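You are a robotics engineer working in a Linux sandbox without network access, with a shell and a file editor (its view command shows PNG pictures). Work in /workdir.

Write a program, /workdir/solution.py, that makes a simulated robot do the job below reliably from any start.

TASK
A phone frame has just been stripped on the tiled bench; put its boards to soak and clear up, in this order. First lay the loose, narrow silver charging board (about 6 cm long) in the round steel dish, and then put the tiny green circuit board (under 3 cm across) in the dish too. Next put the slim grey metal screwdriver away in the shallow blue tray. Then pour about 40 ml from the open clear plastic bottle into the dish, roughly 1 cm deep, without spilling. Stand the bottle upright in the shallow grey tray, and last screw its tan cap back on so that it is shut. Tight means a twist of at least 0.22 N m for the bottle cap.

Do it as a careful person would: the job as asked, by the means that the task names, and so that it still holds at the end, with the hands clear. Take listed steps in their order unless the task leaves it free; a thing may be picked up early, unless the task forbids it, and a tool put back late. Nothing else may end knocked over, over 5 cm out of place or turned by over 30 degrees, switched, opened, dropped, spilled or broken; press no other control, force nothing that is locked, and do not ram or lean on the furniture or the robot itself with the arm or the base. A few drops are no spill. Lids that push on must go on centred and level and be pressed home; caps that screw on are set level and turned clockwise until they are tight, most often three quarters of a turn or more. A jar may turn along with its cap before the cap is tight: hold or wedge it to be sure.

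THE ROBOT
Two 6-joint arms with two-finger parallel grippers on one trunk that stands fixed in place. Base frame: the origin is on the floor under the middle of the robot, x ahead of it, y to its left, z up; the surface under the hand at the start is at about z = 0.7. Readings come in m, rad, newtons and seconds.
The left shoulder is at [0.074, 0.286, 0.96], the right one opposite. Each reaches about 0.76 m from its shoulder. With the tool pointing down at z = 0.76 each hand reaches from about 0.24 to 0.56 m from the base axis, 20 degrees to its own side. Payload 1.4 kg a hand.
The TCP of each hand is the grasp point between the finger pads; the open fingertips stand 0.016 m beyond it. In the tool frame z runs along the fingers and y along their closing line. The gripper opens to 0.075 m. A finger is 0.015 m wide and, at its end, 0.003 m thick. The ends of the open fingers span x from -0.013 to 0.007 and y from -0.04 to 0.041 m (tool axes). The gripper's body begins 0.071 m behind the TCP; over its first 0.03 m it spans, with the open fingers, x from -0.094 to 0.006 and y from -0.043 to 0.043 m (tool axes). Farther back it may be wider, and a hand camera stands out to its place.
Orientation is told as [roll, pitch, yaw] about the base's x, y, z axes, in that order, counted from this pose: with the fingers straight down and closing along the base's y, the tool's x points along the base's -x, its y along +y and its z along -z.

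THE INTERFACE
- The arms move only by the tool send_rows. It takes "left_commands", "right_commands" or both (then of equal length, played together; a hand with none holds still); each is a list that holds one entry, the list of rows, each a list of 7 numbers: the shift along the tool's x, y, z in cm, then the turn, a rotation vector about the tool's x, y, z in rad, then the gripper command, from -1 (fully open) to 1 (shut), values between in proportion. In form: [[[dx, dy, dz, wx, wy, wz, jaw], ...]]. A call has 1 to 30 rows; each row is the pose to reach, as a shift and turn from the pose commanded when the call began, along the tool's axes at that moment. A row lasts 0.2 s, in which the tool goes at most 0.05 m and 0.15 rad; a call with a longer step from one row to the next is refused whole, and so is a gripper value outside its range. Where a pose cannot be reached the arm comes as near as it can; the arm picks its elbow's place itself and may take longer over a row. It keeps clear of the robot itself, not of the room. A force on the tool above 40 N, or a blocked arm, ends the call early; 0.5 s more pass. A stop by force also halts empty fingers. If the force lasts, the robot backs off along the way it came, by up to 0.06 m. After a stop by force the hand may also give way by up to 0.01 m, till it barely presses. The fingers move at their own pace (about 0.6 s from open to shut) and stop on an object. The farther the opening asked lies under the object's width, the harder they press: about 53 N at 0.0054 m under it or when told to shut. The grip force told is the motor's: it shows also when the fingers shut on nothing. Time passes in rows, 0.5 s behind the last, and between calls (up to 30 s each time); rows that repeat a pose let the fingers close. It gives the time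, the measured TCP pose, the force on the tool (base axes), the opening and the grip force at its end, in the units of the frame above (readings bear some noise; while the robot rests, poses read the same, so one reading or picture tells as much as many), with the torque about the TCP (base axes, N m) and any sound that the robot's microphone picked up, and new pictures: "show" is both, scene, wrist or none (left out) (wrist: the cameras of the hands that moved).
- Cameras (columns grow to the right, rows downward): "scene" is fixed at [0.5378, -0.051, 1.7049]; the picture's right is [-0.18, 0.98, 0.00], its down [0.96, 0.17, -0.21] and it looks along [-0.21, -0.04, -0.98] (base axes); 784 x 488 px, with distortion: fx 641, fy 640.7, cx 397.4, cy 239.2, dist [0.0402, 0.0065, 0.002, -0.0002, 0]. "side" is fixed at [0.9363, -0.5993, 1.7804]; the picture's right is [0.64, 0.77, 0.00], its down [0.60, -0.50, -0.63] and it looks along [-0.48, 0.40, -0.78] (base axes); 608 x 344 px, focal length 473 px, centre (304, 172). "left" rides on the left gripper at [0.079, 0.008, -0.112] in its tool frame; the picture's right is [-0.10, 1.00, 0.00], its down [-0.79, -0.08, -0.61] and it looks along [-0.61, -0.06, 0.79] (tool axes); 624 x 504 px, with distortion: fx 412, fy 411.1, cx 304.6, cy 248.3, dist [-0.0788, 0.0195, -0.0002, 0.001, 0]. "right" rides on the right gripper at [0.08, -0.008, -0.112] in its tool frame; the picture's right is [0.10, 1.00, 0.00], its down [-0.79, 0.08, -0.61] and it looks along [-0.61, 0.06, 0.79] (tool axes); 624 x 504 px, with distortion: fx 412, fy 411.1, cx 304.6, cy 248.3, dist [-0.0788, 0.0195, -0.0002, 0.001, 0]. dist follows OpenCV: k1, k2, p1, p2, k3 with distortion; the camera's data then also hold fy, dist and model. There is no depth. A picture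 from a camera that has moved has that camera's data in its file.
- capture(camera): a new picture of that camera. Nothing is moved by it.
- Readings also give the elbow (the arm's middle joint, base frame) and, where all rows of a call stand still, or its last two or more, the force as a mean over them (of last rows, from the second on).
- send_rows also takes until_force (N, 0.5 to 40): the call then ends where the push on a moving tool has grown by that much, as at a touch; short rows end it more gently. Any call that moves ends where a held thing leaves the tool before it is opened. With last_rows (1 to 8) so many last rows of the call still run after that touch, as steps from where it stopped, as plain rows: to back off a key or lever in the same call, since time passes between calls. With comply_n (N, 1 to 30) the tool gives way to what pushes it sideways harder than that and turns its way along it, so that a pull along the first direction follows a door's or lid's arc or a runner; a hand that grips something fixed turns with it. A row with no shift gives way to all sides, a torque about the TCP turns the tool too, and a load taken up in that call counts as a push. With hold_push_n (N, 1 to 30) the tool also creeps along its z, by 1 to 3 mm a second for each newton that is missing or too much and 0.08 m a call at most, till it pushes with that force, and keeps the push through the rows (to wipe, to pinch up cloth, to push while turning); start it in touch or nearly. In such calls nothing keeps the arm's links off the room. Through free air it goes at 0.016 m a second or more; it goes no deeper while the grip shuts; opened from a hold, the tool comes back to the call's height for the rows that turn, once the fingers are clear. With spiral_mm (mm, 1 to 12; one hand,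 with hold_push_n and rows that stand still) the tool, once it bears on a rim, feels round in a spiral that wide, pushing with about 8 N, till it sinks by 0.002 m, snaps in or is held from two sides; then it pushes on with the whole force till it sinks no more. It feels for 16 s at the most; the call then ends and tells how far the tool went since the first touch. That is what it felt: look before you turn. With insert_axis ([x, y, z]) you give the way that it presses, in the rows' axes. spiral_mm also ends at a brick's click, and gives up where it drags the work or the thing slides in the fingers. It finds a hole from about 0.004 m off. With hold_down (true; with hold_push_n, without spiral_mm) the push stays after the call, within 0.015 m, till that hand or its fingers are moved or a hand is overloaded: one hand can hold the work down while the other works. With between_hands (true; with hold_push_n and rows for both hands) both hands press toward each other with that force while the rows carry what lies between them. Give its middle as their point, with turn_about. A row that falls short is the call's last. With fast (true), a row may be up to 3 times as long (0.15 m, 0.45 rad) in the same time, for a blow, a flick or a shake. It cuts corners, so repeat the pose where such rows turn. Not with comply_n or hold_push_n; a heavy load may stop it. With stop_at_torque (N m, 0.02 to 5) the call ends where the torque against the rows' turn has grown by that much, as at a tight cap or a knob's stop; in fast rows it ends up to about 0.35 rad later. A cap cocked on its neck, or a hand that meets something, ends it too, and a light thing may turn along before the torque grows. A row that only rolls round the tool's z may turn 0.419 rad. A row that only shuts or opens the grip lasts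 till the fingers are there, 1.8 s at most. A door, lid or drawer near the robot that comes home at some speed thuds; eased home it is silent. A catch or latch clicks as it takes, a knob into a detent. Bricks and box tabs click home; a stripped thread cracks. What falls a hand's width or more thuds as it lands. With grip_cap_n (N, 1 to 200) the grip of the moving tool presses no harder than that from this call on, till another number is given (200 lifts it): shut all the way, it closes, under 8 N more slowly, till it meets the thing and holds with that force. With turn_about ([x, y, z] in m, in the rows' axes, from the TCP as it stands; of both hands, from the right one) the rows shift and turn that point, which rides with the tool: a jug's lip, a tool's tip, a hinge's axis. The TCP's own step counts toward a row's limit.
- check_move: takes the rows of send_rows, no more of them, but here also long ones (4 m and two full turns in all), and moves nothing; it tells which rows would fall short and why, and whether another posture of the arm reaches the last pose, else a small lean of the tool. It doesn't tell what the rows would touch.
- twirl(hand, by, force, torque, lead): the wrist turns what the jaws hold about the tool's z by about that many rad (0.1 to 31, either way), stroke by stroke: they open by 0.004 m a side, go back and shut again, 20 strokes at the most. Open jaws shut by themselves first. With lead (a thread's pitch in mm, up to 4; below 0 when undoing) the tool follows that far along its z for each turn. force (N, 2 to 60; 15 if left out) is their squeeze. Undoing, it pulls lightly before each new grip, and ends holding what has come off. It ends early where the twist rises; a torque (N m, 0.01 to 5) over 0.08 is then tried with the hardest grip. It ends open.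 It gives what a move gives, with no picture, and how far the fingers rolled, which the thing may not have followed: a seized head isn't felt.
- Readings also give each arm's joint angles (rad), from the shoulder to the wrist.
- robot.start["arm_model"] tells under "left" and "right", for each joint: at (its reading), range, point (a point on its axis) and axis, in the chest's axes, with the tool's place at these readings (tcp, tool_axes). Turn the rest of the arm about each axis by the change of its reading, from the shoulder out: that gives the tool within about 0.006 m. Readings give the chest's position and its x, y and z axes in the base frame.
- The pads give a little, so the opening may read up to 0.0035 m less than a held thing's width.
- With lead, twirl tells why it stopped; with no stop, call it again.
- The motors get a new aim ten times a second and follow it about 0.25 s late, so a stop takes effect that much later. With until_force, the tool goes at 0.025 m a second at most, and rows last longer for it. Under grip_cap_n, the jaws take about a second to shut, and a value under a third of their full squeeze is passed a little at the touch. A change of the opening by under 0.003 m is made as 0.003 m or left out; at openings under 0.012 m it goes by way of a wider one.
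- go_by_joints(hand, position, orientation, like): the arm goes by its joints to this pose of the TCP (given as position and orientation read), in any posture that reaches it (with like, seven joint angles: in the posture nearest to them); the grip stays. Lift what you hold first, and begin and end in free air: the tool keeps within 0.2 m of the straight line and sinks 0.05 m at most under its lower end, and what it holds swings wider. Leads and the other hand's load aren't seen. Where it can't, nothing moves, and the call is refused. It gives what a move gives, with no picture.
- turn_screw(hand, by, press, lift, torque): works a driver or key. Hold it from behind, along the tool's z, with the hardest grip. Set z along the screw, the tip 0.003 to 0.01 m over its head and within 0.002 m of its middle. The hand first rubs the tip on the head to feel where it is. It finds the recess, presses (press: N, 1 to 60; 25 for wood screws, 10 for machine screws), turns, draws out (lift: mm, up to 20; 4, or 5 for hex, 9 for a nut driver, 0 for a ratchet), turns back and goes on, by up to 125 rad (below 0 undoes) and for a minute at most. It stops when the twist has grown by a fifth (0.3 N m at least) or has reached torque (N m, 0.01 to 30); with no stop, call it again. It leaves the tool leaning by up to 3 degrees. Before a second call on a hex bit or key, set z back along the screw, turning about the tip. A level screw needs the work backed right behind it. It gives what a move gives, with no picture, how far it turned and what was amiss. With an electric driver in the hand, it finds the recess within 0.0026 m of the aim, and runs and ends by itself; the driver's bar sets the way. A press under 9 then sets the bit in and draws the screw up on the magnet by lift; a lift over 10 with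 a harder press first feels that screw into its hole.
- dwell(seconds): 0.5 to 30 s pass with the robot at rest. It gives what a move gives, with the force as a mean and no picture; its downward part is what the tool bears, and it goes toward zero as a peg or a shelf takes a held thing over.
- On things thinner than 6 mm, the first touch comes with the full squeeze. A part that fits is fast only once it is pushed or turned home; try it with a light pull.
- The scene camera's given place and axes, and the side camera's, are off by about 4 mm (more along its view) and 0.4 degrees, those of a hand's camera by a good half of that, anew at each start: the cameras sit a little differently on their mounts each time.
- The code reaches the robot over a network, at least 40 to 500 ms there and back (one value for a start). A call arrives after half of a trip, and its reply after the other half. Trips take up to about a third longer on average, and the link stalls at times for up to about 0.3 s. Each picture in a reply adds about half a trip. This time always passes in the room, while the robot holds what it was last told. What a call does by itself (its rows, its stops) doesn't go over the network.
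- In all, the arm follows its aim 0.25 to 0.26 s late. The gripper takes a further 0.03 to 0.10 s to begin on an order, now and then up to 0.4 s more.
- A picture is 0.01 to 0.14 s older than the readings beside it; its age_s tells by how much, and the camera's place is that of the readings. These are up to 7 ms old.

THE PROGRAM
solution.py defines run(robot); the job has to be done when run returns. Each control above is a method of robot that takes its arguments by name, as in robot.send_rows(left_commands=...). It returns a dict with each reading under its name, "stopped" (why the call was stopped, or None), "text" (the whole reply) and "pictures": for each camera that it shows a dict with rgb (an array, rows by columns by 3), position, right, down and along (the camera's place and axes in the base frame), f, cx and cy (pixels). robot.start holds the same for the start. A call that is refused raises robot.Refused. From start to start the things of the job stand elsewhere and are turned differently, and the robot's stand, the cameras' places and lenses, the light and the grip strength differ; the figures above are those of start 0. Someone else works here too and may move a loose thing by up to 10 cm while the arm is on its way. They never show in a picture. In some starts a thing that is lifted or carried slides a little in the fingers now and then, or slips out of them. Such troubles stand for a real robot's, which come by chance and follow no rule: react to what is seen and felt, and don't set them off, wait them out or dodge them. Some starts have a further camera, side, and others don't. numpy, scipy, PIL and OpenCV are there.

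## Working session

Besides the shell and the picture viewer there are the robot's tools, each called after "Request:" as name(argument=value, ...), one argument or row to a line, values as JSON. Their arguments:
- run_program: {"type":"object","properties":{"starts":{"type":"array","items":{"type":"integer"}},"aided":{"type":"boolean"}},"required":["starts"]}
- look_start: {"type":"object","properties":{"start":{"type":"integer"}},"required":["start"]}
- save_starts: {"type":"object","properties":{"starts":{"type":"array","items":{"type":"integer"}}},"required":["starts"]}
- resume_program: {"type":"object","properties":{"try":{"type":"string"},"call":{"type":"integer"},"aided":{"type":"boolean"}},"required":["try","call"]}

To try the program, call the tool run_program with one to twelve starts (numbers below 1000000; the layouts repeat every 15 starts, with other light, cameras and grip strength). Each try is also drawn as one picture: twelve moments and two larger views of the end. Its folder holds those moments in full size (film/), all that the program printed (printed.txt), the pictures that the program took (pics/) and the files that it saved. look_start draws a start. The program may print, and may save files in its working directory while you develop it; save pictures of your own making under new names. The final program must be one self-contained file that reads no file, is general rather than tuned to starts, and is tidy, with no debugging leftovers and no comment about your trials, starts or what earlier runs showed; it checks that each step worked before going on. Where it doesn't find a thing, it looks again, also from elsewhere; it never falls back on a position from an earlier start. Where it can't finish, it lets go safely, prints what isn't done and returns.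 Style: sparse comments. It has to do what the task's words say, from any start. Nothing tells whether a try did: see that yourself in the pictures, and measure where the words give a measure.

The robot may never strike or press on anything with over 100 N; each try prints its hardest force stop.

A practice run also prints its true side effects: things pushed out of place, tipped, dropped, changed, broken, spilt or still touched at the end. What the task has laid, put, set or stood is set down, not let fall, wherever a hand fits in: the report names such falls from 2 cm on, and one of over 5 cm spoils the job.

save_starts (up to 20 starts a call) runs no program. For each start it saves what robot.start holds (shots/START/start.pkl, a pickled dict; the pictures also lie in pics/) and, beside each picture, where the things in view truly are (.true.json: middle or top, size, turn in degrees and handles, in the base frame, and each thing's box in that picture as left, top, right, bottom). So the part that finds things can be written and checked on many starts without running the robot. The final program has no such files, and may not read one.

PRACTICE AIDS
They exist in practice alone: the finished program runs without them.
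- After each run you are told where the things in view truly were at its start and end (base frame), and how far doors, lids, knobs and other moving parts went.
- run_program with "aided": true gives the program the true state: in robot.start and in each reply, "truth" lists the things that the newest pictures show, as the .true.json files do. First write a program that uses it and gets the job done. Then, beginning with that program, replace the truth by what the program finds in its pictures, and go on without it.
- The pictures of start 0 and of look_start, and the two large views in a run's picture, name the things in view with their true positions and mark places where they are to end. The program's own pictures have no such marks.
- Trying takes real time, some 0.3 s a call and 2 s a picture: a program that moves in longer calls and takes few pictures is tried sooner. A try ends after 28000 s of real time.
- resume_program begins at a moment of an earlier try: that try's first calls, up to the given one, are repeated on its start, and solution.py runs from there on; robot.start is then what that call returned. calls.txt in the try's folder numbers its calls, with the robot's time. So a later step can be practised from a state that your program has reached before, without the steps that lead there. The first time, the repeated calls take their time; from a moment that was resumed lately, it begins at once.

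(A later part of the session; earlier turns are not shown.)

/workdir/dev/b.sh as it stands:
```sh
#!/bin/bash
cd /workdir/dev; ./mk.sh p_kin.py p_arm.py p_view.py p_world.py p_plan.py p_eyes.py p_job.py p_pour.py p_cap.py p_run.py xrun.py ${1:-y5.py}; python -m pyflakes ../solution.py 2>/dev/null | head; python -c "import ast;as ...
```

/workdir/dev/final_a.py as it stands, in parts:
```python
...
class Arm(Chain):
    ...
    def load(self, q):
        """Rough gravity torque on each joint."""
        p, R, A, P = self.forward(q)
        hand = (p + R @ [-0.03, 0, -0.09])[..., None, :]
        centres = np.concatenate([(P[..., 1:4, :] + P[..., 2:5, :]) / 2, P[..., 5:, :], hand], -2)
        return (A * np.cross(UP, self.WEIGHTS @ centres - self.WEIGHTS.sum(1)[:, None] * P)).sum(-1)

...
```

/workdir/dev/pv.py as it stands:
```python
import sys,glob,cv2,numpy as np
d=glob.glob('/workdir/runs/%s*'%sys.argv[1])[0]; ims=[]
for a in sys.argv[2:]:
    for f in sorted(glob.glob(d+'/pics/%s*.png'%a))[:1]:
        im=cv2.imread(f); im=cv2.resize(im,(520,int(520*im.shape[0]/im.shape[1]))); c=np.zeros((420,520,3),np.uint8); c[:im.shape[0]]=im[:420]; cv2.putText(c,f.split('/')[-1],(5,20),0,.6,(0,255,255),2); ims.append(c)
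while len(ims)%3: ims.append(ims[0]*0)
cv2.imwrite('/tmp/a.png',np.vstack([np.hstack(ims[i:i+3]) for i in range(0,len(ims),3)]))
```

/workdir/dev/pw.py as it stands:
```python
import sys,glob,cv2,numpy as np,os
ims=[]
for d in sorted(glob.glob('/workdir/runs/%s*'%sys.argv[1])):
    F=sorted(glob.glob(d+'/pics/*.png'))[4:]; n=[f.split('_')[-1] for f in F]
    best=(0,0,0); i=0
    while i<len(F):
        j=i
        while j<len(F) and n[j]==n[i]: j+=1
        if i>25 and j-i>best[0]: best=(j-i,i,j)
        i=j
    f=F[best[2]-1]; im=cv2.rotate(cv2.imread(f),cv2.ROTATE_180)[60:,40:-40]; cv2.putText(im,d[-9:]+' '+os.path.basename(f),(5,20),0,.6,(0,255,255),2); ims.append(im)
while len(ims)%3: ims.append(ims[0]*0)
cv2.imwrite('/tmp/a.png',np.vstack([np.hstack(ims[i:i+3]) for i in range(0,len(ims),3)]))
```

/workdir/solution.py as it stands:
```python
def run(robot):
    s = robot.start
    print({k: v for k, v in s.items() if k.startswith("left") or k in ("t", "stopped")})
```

Request:
resume_program(
  try="064_start1027",
  call=92,
)

```text
start 1027: the program ran to its end; ended at 288 s after 0 calls; force stops 0; side effects: none; picture: runs/065_start1027/film.png
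truly, at the start (base frame, m): charging board middle [0.254, 0.147, 0.702], turned 23.0 degrees; dish top [0.436, -0.008, 0.704], turned 161.0 degrees; small circuit board middle [0.376, 0.206, 0.701], turned -143.0 degrees; steel alcohol dish middle [0.436, -0.008, 0.716], turned 161.0 degrees; grey precision screwdriver middle [0.227, 0.285, 0.704], turned -103.0 degrees; board tray top [0.47, 0.24, 0.702], turned -90.0 degrees; alcohol bottle middle [0.534, -0.159, 0.778], turned -119.0 degrees; scrap tray top [0.256, -0.158, 0.702], turned 76.0 degrees; grey scrap tray middle [0.256, -0.158, 0.712], turned 76.0 degrees; bottle cap middle [0.29, 0.04, 0.711], turned -90.0 degrees; blue board tray middle [0.47, 0.24, 0.712], turned -90.0 degrees; foil tape strip middle [0.534, 0.038, 0.702], turned -90.0 degrees; stripped phone frame middle [0.55, 0.0, 0.703], turned -90.0 degrees; foil tape tail middle [0.554, 0.038, 0.702], turned to -0.2 degrees (shut 0.0, open 100.0); empty red can middle [0.516, 0.454, 0.768], turned -132.0 degrees; foil tape tail middle [0.57, 0.038, 0.702], turned to 0.2 degrees (shut 0.0, open 100.0)
truly, at the end (base frame, m): charging board middle [0.433, -0.007, 0.706], turned -20.0 degrees; dish top [0.433, -0.007, 0.704], turned 161.0 degrees; small circuit board middle [0.433, -0.01, 0.708], turned -131.0 degrees; steel alcohol dish middle [0.433, -0.007, 0.716], turned 161.0 degrees; grey precision screwdriver middle [0.227, 0.285, 0.704], turned -103.0 degrees; board tray top [0.47, 0.24, 0.702], turned -90.0 degrees; alcohol bottle middle [0.534, -0.159, 0.778], turned -119.0 degrees; scrap tray top [0.256, -0.158, 0.702], turned 76.0 degrees; blue board tray middle [0.47, 0.24, 0.712], turned -90.0 degrees; bottle cap middle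 [0.29, 0.04, 0.711], turned -90.0 degrees; empty red can middle [0.516, 0.454, 0.768], turned -132.0 degrees; grey scrap tray middle [0.256, -0.158, 0.712], turned 76.0 degrees; white backlight panel middle [0.617, 0.326, 0.713], turned -128.0 degrees; foil tape strip middle [0.534, 0.038, 0.702], turned -90.0 degrees; small ivory phone shell middle [0.629, 0.301, 0.709], turned -95.0 degrees; sponge middle [0.38, -0.708, 0.716]
truly, parts that move: foil tape tail turns from 0 (shut) to 100 (open) degrees: -0.2 at the start, -0.2 to -0.2 on the way, -0.2 at the end; foil tape tail turns from 0 (shut) to 100 (open) degrees: 0.2 at the start, 0.2 to 0.2 on the way, 0.2 at the end; pliers handle turns from 0 (shut) to 38 (open) degrees: 0 at the start, 0 to 0 on the way, 0 at the end; curved tweezers arm turns from 0 (shut) to 4 (open) degrees: -0 at the start, -0 to -0 on the way, -0 at the end
{'stopped': None, 't': 288.3, 'left_position': [0.2308, 0.2874, 0.7199], 'left_orientation': [0.002, 0.309, 1.389], 'left_contact_force': [-0.6, 1.0, 7.7], 'left_moment': [0.2, 0.02, -0.07], 'left_grip_width': 0.0279, 'left_grasp_force': 0.8, 'left_joint angles': [-0.396, 0.56, 0.0, 2.599, 0.157, 1.314, 0.972], 'left_elbow': [0.208, 0.3621, 1.1839], "left joints allow a turn about the tool's z of": [0.349, -0.698]}
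```

Request:
resume_program(
  try="064_start1027",
  call=93,
)

```text
start 1027: the program ran to its end; ended at 290 s after 0 calls; force stops 0; side effects: none; picture: runs/066_start1027/film.png
truly, at the start (base frame, m): charging board middle [0.254, 0.147, 0.702], turned 23.0 degrees; dish top [0.436, -0.008, 0.704], turned 161.0 degrees; small circuit board middle [0.376, 0.206, 0.701], turned -143.0 degrees; steel alcohol dish middle [0.436, -0.008, 0.716], turned 161.0 degrees; grey precision screwdriver middle [0.227, 0.285, 0.704], turned -103.0 degrees; board tray top [0.47, 0.24, 0.702], turned -90.0 degrees; alcohol bottle middle [0.534, -0.159, 0.778], turned -119.0 degrees; scrap tray top [0.256, -0.158, 0.702], turned 76.0 degrees; grey scrap tray middle [0.256, -0.158, 0.712], turned 76.0 degrees; bottle cap middle [0.29, 0.04, 0.711], turned -90.0 degrees; blue board tray middle [0.47, 0.24, 0.712], turned -90.0 degrees; foil tape strip middle [0.534, 0.038, 0.702], turned -90.0 degrees; stripped phone frame middle [0.55, 0.0, 0.703], turned -90.0 degrees; foil tape tail middle [0.554, 0.038, 0.702], turned to -0.2 degrees (shut 0.0, open 100.0); empty red can middle [0.516, 0.454, 0.768], turned -132.0 degrees; foil tape tail middle [0.57, 0.038, 0.702], turned to 0.2 degrees (shut 0.0, open 100.0)
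truly, at the end (base frame, m): charging board middle [0.433, -0.007, 0.706], turned -20.0 degrees; dish top [0.433, -0.007, 0.704], turned 161.0 degrees; small circuit board middle [0.433, -0.01, 0.708], turned -131.0 degrees; steel alcohol dish middle [0.433, -0.007, 0.716], turned 161.0 degrees; grey precision screwdriver middle [0.227, 0.285, 0.704], turned -103.0 degrees; board tray top [0.47, 0.24, 0.702], turned -90.0 degrees; alcohol bottle middle [0.534, -0.159, 0.778], turned -119.0 degrees; scrap tray top [0.256, -0.158, 0.702], turned 76.0 degrees; blue board tray middle [0.47, 0.24, 0.712], turned -90.0 degrees; bottle cap middle [0.29, 0.04, 0.711], turned -90.0 degrees; empty red can middle [0.516, 0.454, 0.768], turned -132.0 degrees; grey scrap tray middle [0.256, -0.158, 0.712], turned 76.0 degrees; white backlight panel middle [0.617, 0.326, 0.713], turned -128.0 degrees; foil tape strip middle [0.534, 0.038, 0.702], turned -90.0 degrees; small ivory phone shell middle [0.629, 0.301, 0.709], turned -95.0 degrees; sponge middle [0.38, -0.708, 0.716]
truly, parts that move: foil tape tail turns from 0 (shut) to 100 (open) degrees: -0.2 at the start, -0.2 to -0.2 on the way, -0.2 at the end; foil tape tail turns from 0 (shut) to 100 (open) degrees: 0.2 at the start, 0.2 to 0.2 on the way, 0.2 at the end
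{'stopped': None, 't': 290.2, 'left_position': [0.2311, 0.2889, 0.7195], 'left_orientation': [-0.012, 0.326, 1.407], 'left_contact_force': [0.4, 5.1, 14.8], 'left_moment': [0.25, 0.16, -0.1], 'left_grip_width': 0.0279, 'left_grasp_force': 0.2, 'left_joint angles': [-0.424, 0.569, 0.0, 2.601, 0.147, 1.293, 0.962], 'left_elbow': [0.208, 0.3671, 1.1819], "left joints allow a turn about the tool's z of": [0.349, -0.698]}
```

Request:
resume_program(
  try="064_start1027",
  call=94,
)

```text
start 1027: the program ran to its end; ended at 292 s after 0 calls; force stops 1, the hardest at 40 N; side effects: screwdriver is still touched; picture: runs/067_start1027/film.png
truly, at the start (base frame, m): charging board middle [0.254, 0.147, 0.702], turned 23.0 degrees; dish top [0.436, -0.008, 0.704], turned 161.0 degrees; small circuit board middle [0.376, 0.206, 0.701], turned -143.0 degrees; steel alcohol dish middle [0.436, -0.008, 0.716], turned 161.0 degrees; grey precision screwdriver middle [0.227, 0.285, 0.704], turned -103.0 degrees; board tray top [0.47, 0.24, 0.702], turned -90.0 degrees; alcohol bottle middle [0.534, -0.159, 0.778], turned -119.0 degrees; scrap tray top [0.256, -0.158, 0.702], turned 76.0 degrees; grey scrap tray middle [0.256, -0.158, 0.712], turned 76.0 degrees; bottle cap middle [0.29, 0.04, 0.711], turned -90.0 degrees; blue board tray middle [0.47, 0.24, 0.712], turned -90.0 degrees; foil tape strip middle [0.534, 0.038, 0.702], turned -90.0 degrees; stripped phone frame middle [0.55, 0.0, 0.703], turned -90.0 degrees; foil tape tail middle [0.554, 0.038, 0.702], turned to -0.2 degrees (shut 0.0, open 100.0); empty red can middle [0.516, 0.454, 0.768], turned -132.0 degrees; foil tape tail middle [0.57, 0.038, 0.702], turned to 0.2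 degrees (shut 0.0, open 100.0)
truly, at the end (base frame, m): charging board middle [0.433, -0.007, 0.706], turned -20.0 degrees; dish top [0.433, -0.007, 0.704], turned 161.0 degrees; small circuit board middle [0.433, -0.01, 0.708], turned -131.0 degrees; steel alcohol dish middle [0.433, -0.007, 0.716], turned 161.0 degrees; grey precision screwdriver middle [0.225, 0.285, 0.704], turned -102.0 degrees; board tray top [0.47, 0.24, 0.702], turned -90.0 degrees; alcohol bottle middle [0.534, -0.159, 0.778], turned -119.0 degrees; scrap tray top [0.256, -0.158, 0.702], turned 76.0 degrees; blue board tray middle [0.47, 0.24, 0.712], turned -90.0 degrees; bottle cap middle [0.29, 0.04, 0.711], turned -90.0 degrees; empty red can middle [0.516, 0.454, 0.768], turned -132.0 degrees; grey scrap tray middle [0.256, -0.158, 0.712], turned 76.0 degrees; white backlight panel middle [0.617, 0.326, 0.713], turned -128.0 degrees; foil tape strip middle [0.534, 0.038, 0.702], turned -90.0 degrees; small ivory phone shell middle [0.629, 0.301, 0.709], turned -95.0 degrees; sponge middle [0.38, -0.708, 0.716]
truly, parts that move: foil tape tail turns from 0 (shut) to 100 (open) degrees: -0.2 at the start, -0.2 to -0.2 on the way, -0.2 at the end; foil tape tail turns from 0 (shut) to 100 (open) degrees: 0.2 at the start, 0.2 to 0.2 on the way, 0.2 at the end
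{'stopped': 'stopped in row 1 (left hand): the force on the tool passed its limit at 40 N (the readings are from after the stop); the commanded pose is now the measured one', 't': 292.0, 'left_position': [0.2254, 0.2878, 0.721], 'left_orientation': [0.012, 0.339, 1.412], 'left_contact_force': [0.4, 1.0, 0.1], 'left_mean force': [0.45, 4.21, 15.29], 'left_moment': [-0.01, 0.05, 0.02], 'left_grip_width': 0.0078, 'left_grasp_force': 11.8, 'left_joint angles': [-0.428, 0.569, 0.0, 2.601, 0.173, 1.297, 0.955], 'left_elbow': [0.2079, 0.3669, 1.1821], "left joints allow a turn about the tool's z of": [0.349, -0.698]}
```

```bash
cd /workdir/dev; cp final_a.py ../solution.py; md5sum ../solution.py; python pw.py 064; ls ../runs/064_start1029/pics/*.png | xargs -n1 basename | sed -n 20,50p | tr '\n' ' '
```

```text
403005f8bf16194ef6bbd48f8350cd33  ../solution.py
051_right.png 054_right.png 056_scene.png 059_left.png 071_scene.png 074_left.png 085_scene.png 088_left.png 100_scene.png 103_left.png 112_left.png 121_scene.png 122_scene.png 124_left.png 133_left.png 141_scene.png 142_scene.png 144_left.png 155_left.png 164_scene.png 165_scene.png 168_right.png 171_right.png 182_right.png 185_right.png 187_left.png 191_left.png 192_right.png 197_left.png 198_right.png 204_left.png 
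```

View /tmp/a.png

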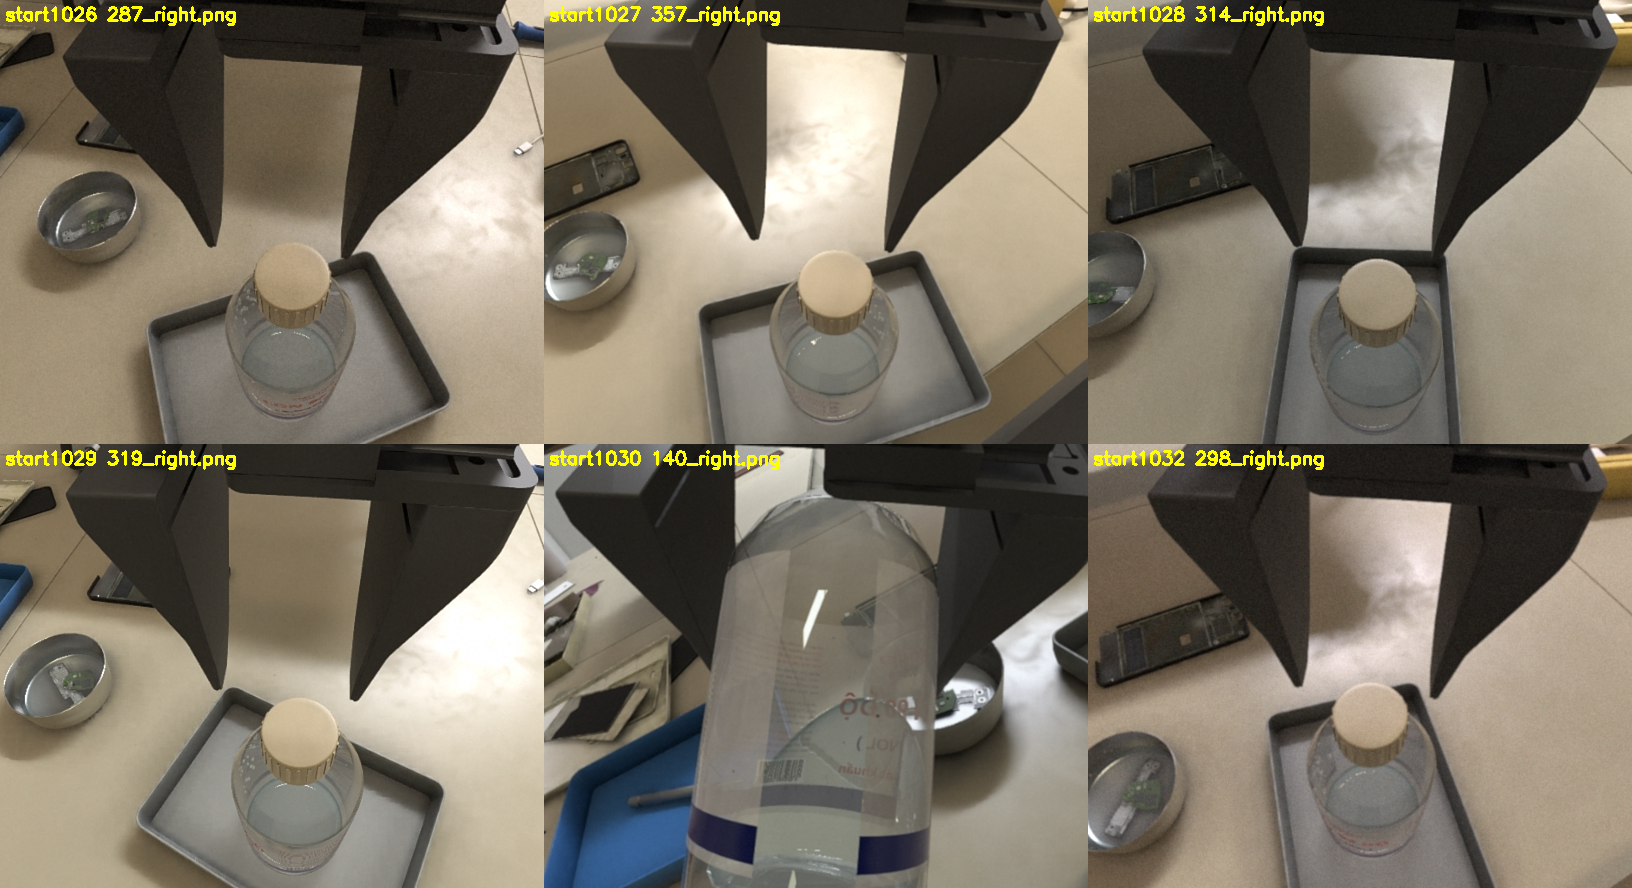

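```bash
cd /workdir/dev; python pv.py 064_start1029 059 074 088 103 112 124; cp /tmp/a.png /tmp/b.png; cat > pw.py <<'E'
import sys,glob,cv2,numpy as np,os,json
ims=[]
for d in sorted(glob.glob('/workdir/runs/%s*'%sys.argv[1])):
    F=[f for f in sorted(glob.glob(d+'/pics/*.png'))[4:] if 'scene' not in f]; J=[json.load(open(f[:-3]+'json')) for f in F]
    P=np.array([j['position'] for j in J]); A=np.array([j['along'] for j in J])
    near=(np.linalg.norm(P[:,None]-P,axis=2)<.004); k=np.argmax(near.sum(1)*(np.array([len(set(np.round(P[n,0],4))) for n in near])>0)*(A[:,2]>-.95)*np.array([P[n].std(0).sum()<.0012 for n in near]))
    groups=sorted({tuple(np.flatnonzero(n)) for n in near},key=len)[::-1]
    g=groups[0]; row=[]
    for i in (g[0],g[-1]):
        im=cv2.imread(F[i]); c=(312,150); im=cv2.rotate(im[c[1]-105:c[1]+105,c[0]-130:c[0]+130],cv2.ROTATE_180); cv2.putText(im,d[-4:]+' '+os.path.basename(F[i])[:5],(5,16),0,.5,(0,255,255),1); row.append(im)
    ims.append(np.hstack(row))
while len(ims)%3: ims.append(ims[0]*0)
cv2.imwrite('/tmp/a.png',np.vstack([np.hstack(ims[i:i+3]) for i in range(0,len(ims),3)]))
E
python pw.py 064; python -c "
import cv2,numpy as np
a=cv2.imread('/tmp/a.png');b=cv2.imread('/tmp/b.png');b=cv2.resize(b[:,:],(1040,560));c=np.zeros((560,1560,3),np.uint8);c[:,:1040]=b;cv2.imwrite('/tmp/a.png',np.vstack([a,c]))"
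```

```text
(no output)
```

View /tmp/a.png

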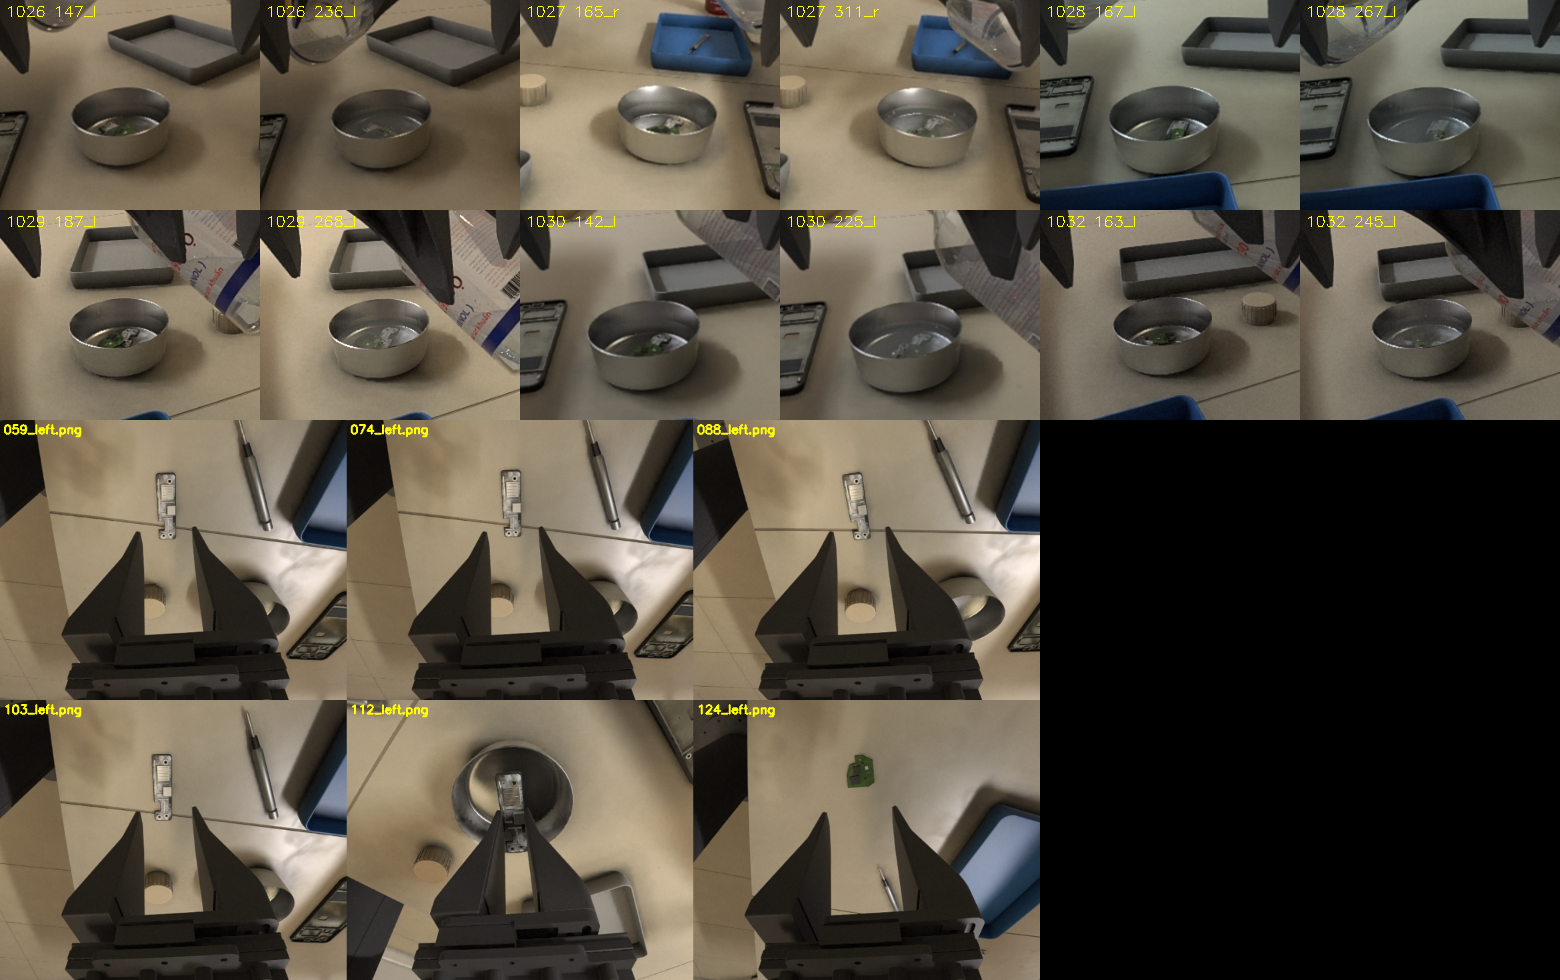

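```bash
cd /workdir/dev; ./b.sh 2>&1 | tail -1; cat t32.py; sed -n 38,82p ../runs/064_start1029/calls.txt | awk '{printf "%s:%s%s ",$1,$2,($4=="capture"?"C":"")}'
```

```text
from lib import *
import glob
d=glob.glob('/workdir/runs/%s*'%sys.argv[1])[0]; C=pickle.load(open(d+'/calls.pkl','rb')); key=sys.argv[4] if sys.argv[4:] else 'bottle'
for i,(n,k,o) in list(enumerate(C,1))[int(sys.argv[2])-1:int(sys.argv[3])]:
    if n=='send_rows':
        h='left' if 'left_commands' in k else 'right'
        print(i,h[0],len(k[h+'_commands'][0]),o[h+'_position'],'yaw %.0f'%deg(o[h+'_orientation'][2]),'F',o[h+'_contact_force'],'M',o[h+'_moment'][2],'w',o[h+'_grip_width'],o[h+'_grasp_force'],np.round(o[h+'_joint angles'],2)[[0,1,3,4,5,6]] if os.environ.get('Q') else '',(o['stopped'] or '')[-90:-40])
    else: print(i,n,[(t['name'][-6:],t['centre'],t['yaw']) for t in o.get('truth',[]) if key in t['name'] and 'centre' in t])
38:130.6 39:131.1C 40:145.7 41:146.3C 42:148.9 43:150.3 44:152.5 45:154.5 46:157.6 47:159.7 48:161.5 49:163.9 50:168.3 51:168.8C 52:183.3 53:183.8C 54:186.5 55:188.8 56:190.8 57:193.8 58:195.9 59:197.7 60:200.1 61:204.6 62:205.1C 63:220.2 64:220.7C 65:223.4 66:224.8 67:226.3 68:228.5 69:230.6 70:233.6 71:235.2 72:236.8 73:239.2 74:243.6 75:244.1C 76:260.8 77:261.3C 78:263.9 79:265.4 80:267.6 81:269.6 82:272.8 
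```

Request:
run_program(
  starts=[1029],
)

```text
start 1029: the program ran to its end; ended at 818 s after 279 calls; force stops 0; side effects: none; picture: runs/068_start1029/film.png
truly, at the start (base frame, m): charging board middle [0.343, 0.098, 0.702], turned -170.0 degrees; dish top [0.452, -0.013, 0.704], turned -92.0 degrees; small circuit board middle [0.331, 0.276, 0.701], turned -65.0 degrees; steel alcohol dish middle [0.452, -0.013, 0.716], turned -92.0 degrees; grey precision screwdriver middle [0.409, 0.135, 0.704], turned 124.0 degrees; board tray top [0.52, 0.19, 0.702], turned -90.0 degrees; alcohol bottle middle [0.537, -0.345, 0.778], turned -128.0 degrees; scrap tray top [0.379, -0.233, 0.702], turned -109.0 degrees; grey scrap tray middle [0.379, -0.233, 0.712], turned -109.0 degrees; bottle cap middle [0.34, -0.01, 0.711], turned -90.0 degrees; blue board tray middle [0.52, 0.19, 0.712], turned -90.0 degrees; foil tape strip middle [0.584, -0.012, 0.702], turned -90.0 degrees; foil tape tail middle [0.604, -0.012, 0.702], turned to -0.2 degrees (shut 0.0, open 100.0); stripped phone frame middle [0.6, -0.05, 0.703], turned -90.0 degrees; foil tape tail middle [0.62, -0.012, 0.702], turned to 0.2 degrees (shut 0.0, open 100.0); empty red can middle [0.566, 0.404, 0.768], turned -132.0 degrees
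truly, at the end (base frame, m): charging board middle [0.451, -0.015, 0.706], turned 140.0 degrees; dish top [0.452, -0.013, 0.704], turned -92.0 degrees; small circuit board middle [0.454, -0.02, 0.708], turned -51.0 degrees; steel alcohol dish middle [0.452, -0.013, 0.716], turned -92.0 degrees; grey precision screwdriver middle [0.52, 0.192, 0.706], turned 110.0 degrees; board tray top [0.52, 0.19, 0.702], turned -90.0 degrees; alcohol bottle middle [0.361, -0.238, 0.78], turned -89.0 degrees; scrap tray top [0.379, -0.233, 0.702], turned -109.0 degrees; bottle cap middle [0.361, -0.238, 0.85], turned 12.0 degrees; grey scrap tray middle [0.379, -0.233, 0.712], turned -109.0 degrees; empty red can middle [0.566, 0.404, 0.768], turned -132.0 degrees
truly, parts that move: foil tape tail turns from 0 (shut) to 100 (open) degrees: -0.2 at the start, -0.2 to -0.2 on the way, -0.2 at the end; foil tape tail turns from 0 (shut) to 100 (open) degrees: 0.2 at the start, 0.2 to 0.2 on the way, 0.2 at the end; foil tape tail turns from 0 (shut) to 100 (open) degrees: -0.2 at the start, -0.2 to -0.2 on the way, -0.2 at the end; near board catch slides from 0 (shut) to 1 (open) mm: -0 at the start, -0 to -0 on the way, -0 at the end; far board catch slides from 0 (shut) to 1 (open) mm: -0 at the start, -0 to -0 on the way, -0 at the end; curved tweezers arm turns from 0 (shut) to 4 (open) degrees: -0 at the start, -0 to -0 on the way, -0 at the end
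Trying again: the left arm was stopped: stopped in row 4 (left hand): the held thing left the tool; the commanded pose is now the measured one.
Poured about 39 ml.
```

```bash
cd /workdir/dev; python t32.py 068_start1029 41 66 zzz | cut -c1-200; head -12 ../runs/068_start1029/notes.txt | cut -c1-200; grep -h -B1 "held thing left" ../runs/0[56]*/notes.txt | grep picked | awk '{print $4}' | sort | uniq -c; grep -h "picked" ../runs/0[56]*/notes.txt | awk '{print $4}' | sort | uniq -c
```

```text
41 capture []
42 l 5 [0.3393, 0.0974, 0.7227] yaw -80 F [-2.1, 1.9, 1.4] M 0.07 w 0.034 0.2  
43 l 6 [0.3415, 0.0971, 0.7155] yaw -80 F [-2.8, 1.0, 1.8] M 0.04 w 0.034 0.0  
44 l 5 [0.3416, 0.0973, 0.7152] yaw -80 F [-1.3, 0.2, 6.9] M 0.03 w 0.034 0.1  
45 l 5 [0.3419, 0.0971, 0.7152] yaw -80 F [-1.0, 0.3, 6.6] M 0.0 w 0.0149 21.4  
46 l 8 [0.3417, 0.0995, 0.7303] yaw -80 F [-0.3, 0.0, -0.1] M 0.03 w 0.0 42.9  ow 4 (left hand): the held thing left the tool; th
47 l 3 [0.3416, 0.0995, 0.7304] yaw -80 F [-0.6, 0.6, -0.4] M 0.02 w 0.012 0.1  
48 l 7 [0.3418, 0.098, 0.7746] yaw -80 F [1.6, -0.4, -3.4] M -0.02 w 0.012 0.0  
49 l 18 [0.2213, 0.4277, 0.9686] yaw 1 F [2.8, 0.4, 1.1] M -0.02 w 0.012 0.0  
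50 capture []
51 l 17 [0.3384, 0.1019, 0.7665] yaw -76 F [-1.2, 1.5, 1.5] M 0.01 w 0.034 0.0  
52 capture []
53 l 5 [0.335, 0.0994, 0.7227] yaw -80 F [-0.4, 0.8, 1.4] M 0.02 w 0.034 0.0  
54 l 2 [0.3399, 0.0988, 0.7235] yaw -80 F [-1.1, -0.5, -2.6] M -0.01 w 0.034 0.2  
55 l 2 [0.3388, 0.1011, 0.7239] yaw -79 F [2.8, -1.5, -2.2] M -0.01 w 0.034 0.2  
56 l 6 [0.3356, 0.1, 0.7157] yaw -80 F [-0.2, 1.5, 2.9] M -0.07 w 0.034 0.0  
57 l 5 [0.3361, 0.0999, 0.7154] yaw -80 F [-2.8, 2.1, 5.0] M 0.02 w 0.034 0.1  
58 l 5 [0.3363, 0.0986, 0.7153] yaw -80 F [-0.6, 0.9, 5.7] M 0.01 w 0.0149 21.6  
59 l 8 [0.3395, 0.0995, 0.7557] yaw -80 F [-0.4, 0.3, -1.9] M 0.01 w 0.0149 21.1  
60 l 17 [0.4506, -0.0129, 0.763] yaw -129 F [-5.2, 3.4, 0.8] M 0.05 w 0.0149 21.3  
61 capture []
62 l 2 [0.4528, -0.0162, 0.7569] yaw -129 F [1.4, -0.1, 0.6] M 0.0 w 0.0149 21.1  
63 l 2 [0.4474, -0.0122, 0.7505] yaw -130 F [-0.3, 1.0, 1.1] M 0.06 w 0.0149 22.1  
64 l 2 [0.4505, -0.0146, 0.7567] yaw -129 F [-0.4, 1.5, -1.5] M -0.04 w 0.0149 21.4  
65 l 8 [0.4504, -0.0154, 0.7224] yaw -130 F [-2.4, 2.1, 1.7] M -0.02 w 0.0149 21.4  
66 l 3 [0.4491, -0.0158, 0.72] yaw -130 F [-0.8, 0.5, 1.7] M 0.04 w 0.0271 0.1  
[37 127s] calib [ 0.2  0.2 -1.  -0.2  1.4 -0.4] [ 0.  -0.8 -0.1 -2.7 -0.6  1.5] eye [ 1.8  1.8 -2.1] [-2.   2.7  1.4] noise [0.9 1.  1.4] 16 [ 0.451 -0.013] 3.0
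[41 148s] look left charger [0.343 0.096] 100.0
[46 161s] send_rows stopped in row 4 (left hand): the held thing left the tool; the commanded pose is now the measured one ['stopped in row 4 (left hand): the held thing left the tool; the commanded p
[46 161s] >>> Trying again: the left arm was stopped: stopped in row 4 (left hand): the held thing left the tool; the commanded pose is now the measured one.
[50 170s] lies charger False mm2 0 seen True {}
[52 185s] look left charger [0.339 0.097] 100.0
[59 201s] picked charger w 0.0149 lean 0.0
[61 206s] look left dish [ 0.45  -0.014] -0.0
[69 224s] lies charger True mm2 1198 seen True {}
[72 248s] look left chip [0.331 0.275] 296.0
[77 261s] picked chip w 0.0218 lean 0.0
[79 266s] look left dish [ 0.451 -0.014] 0.0
      1 charger
      1 chip
     50 cap
     53 charger
     55 chip
     52 screwdriver
```

```bash
cd /workdir/dev; for f in ../runs/0[3456]*/notes.txt; do awk -v f=$(basename $(dirname $f)) '/look (left|right) (charger|chip|screwdriver|cap)/{t=$5; p=0} /picked/{p=1} />>> .*held thing left/{print f, t, (p?"later":"lift"), $12, $13,$14}' $f; done | sort | uniq -c; grep -c "held thing left" ../runs/0[56]*/printed.txt | grep -v ":0"
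```

```text
      1 056_start254 chip lift in row 8
      1 057_start266 chip lift in row 2
      1 058_start247 charger later in row 4
      1 061_start1007 chip later in row 6
      1 062_start1017 chip lift in row 6
      1 063_start1031 chip lift in row 2
      1 068_start1029 charger lift in row 4
../runs/056_start254/printed.txt:1
../runs/057_start266/printed.txt:1
../runs/058_start247/printed.txt:1
../runs/059_start1006/printed.txt:1
../runs/059_start1007/printed.txt:1
../runs/059_start1008/printed.txt:1
../runs/061_start1007/printed.txt:1
../runs/062_start1017/printed.txt:1
../runs/063_start1031/printed.txt:1
../runs/064_start1029/printed.txt:3
../runs/068_start1029/printed.txt:1
```

```bash
cd /workdir/dev; cp final_a.py ../solution.py; md5sum ../solution.py
```

```text
403005f8bf16194ef6bbd48f8350cd33  ../solution.py
```

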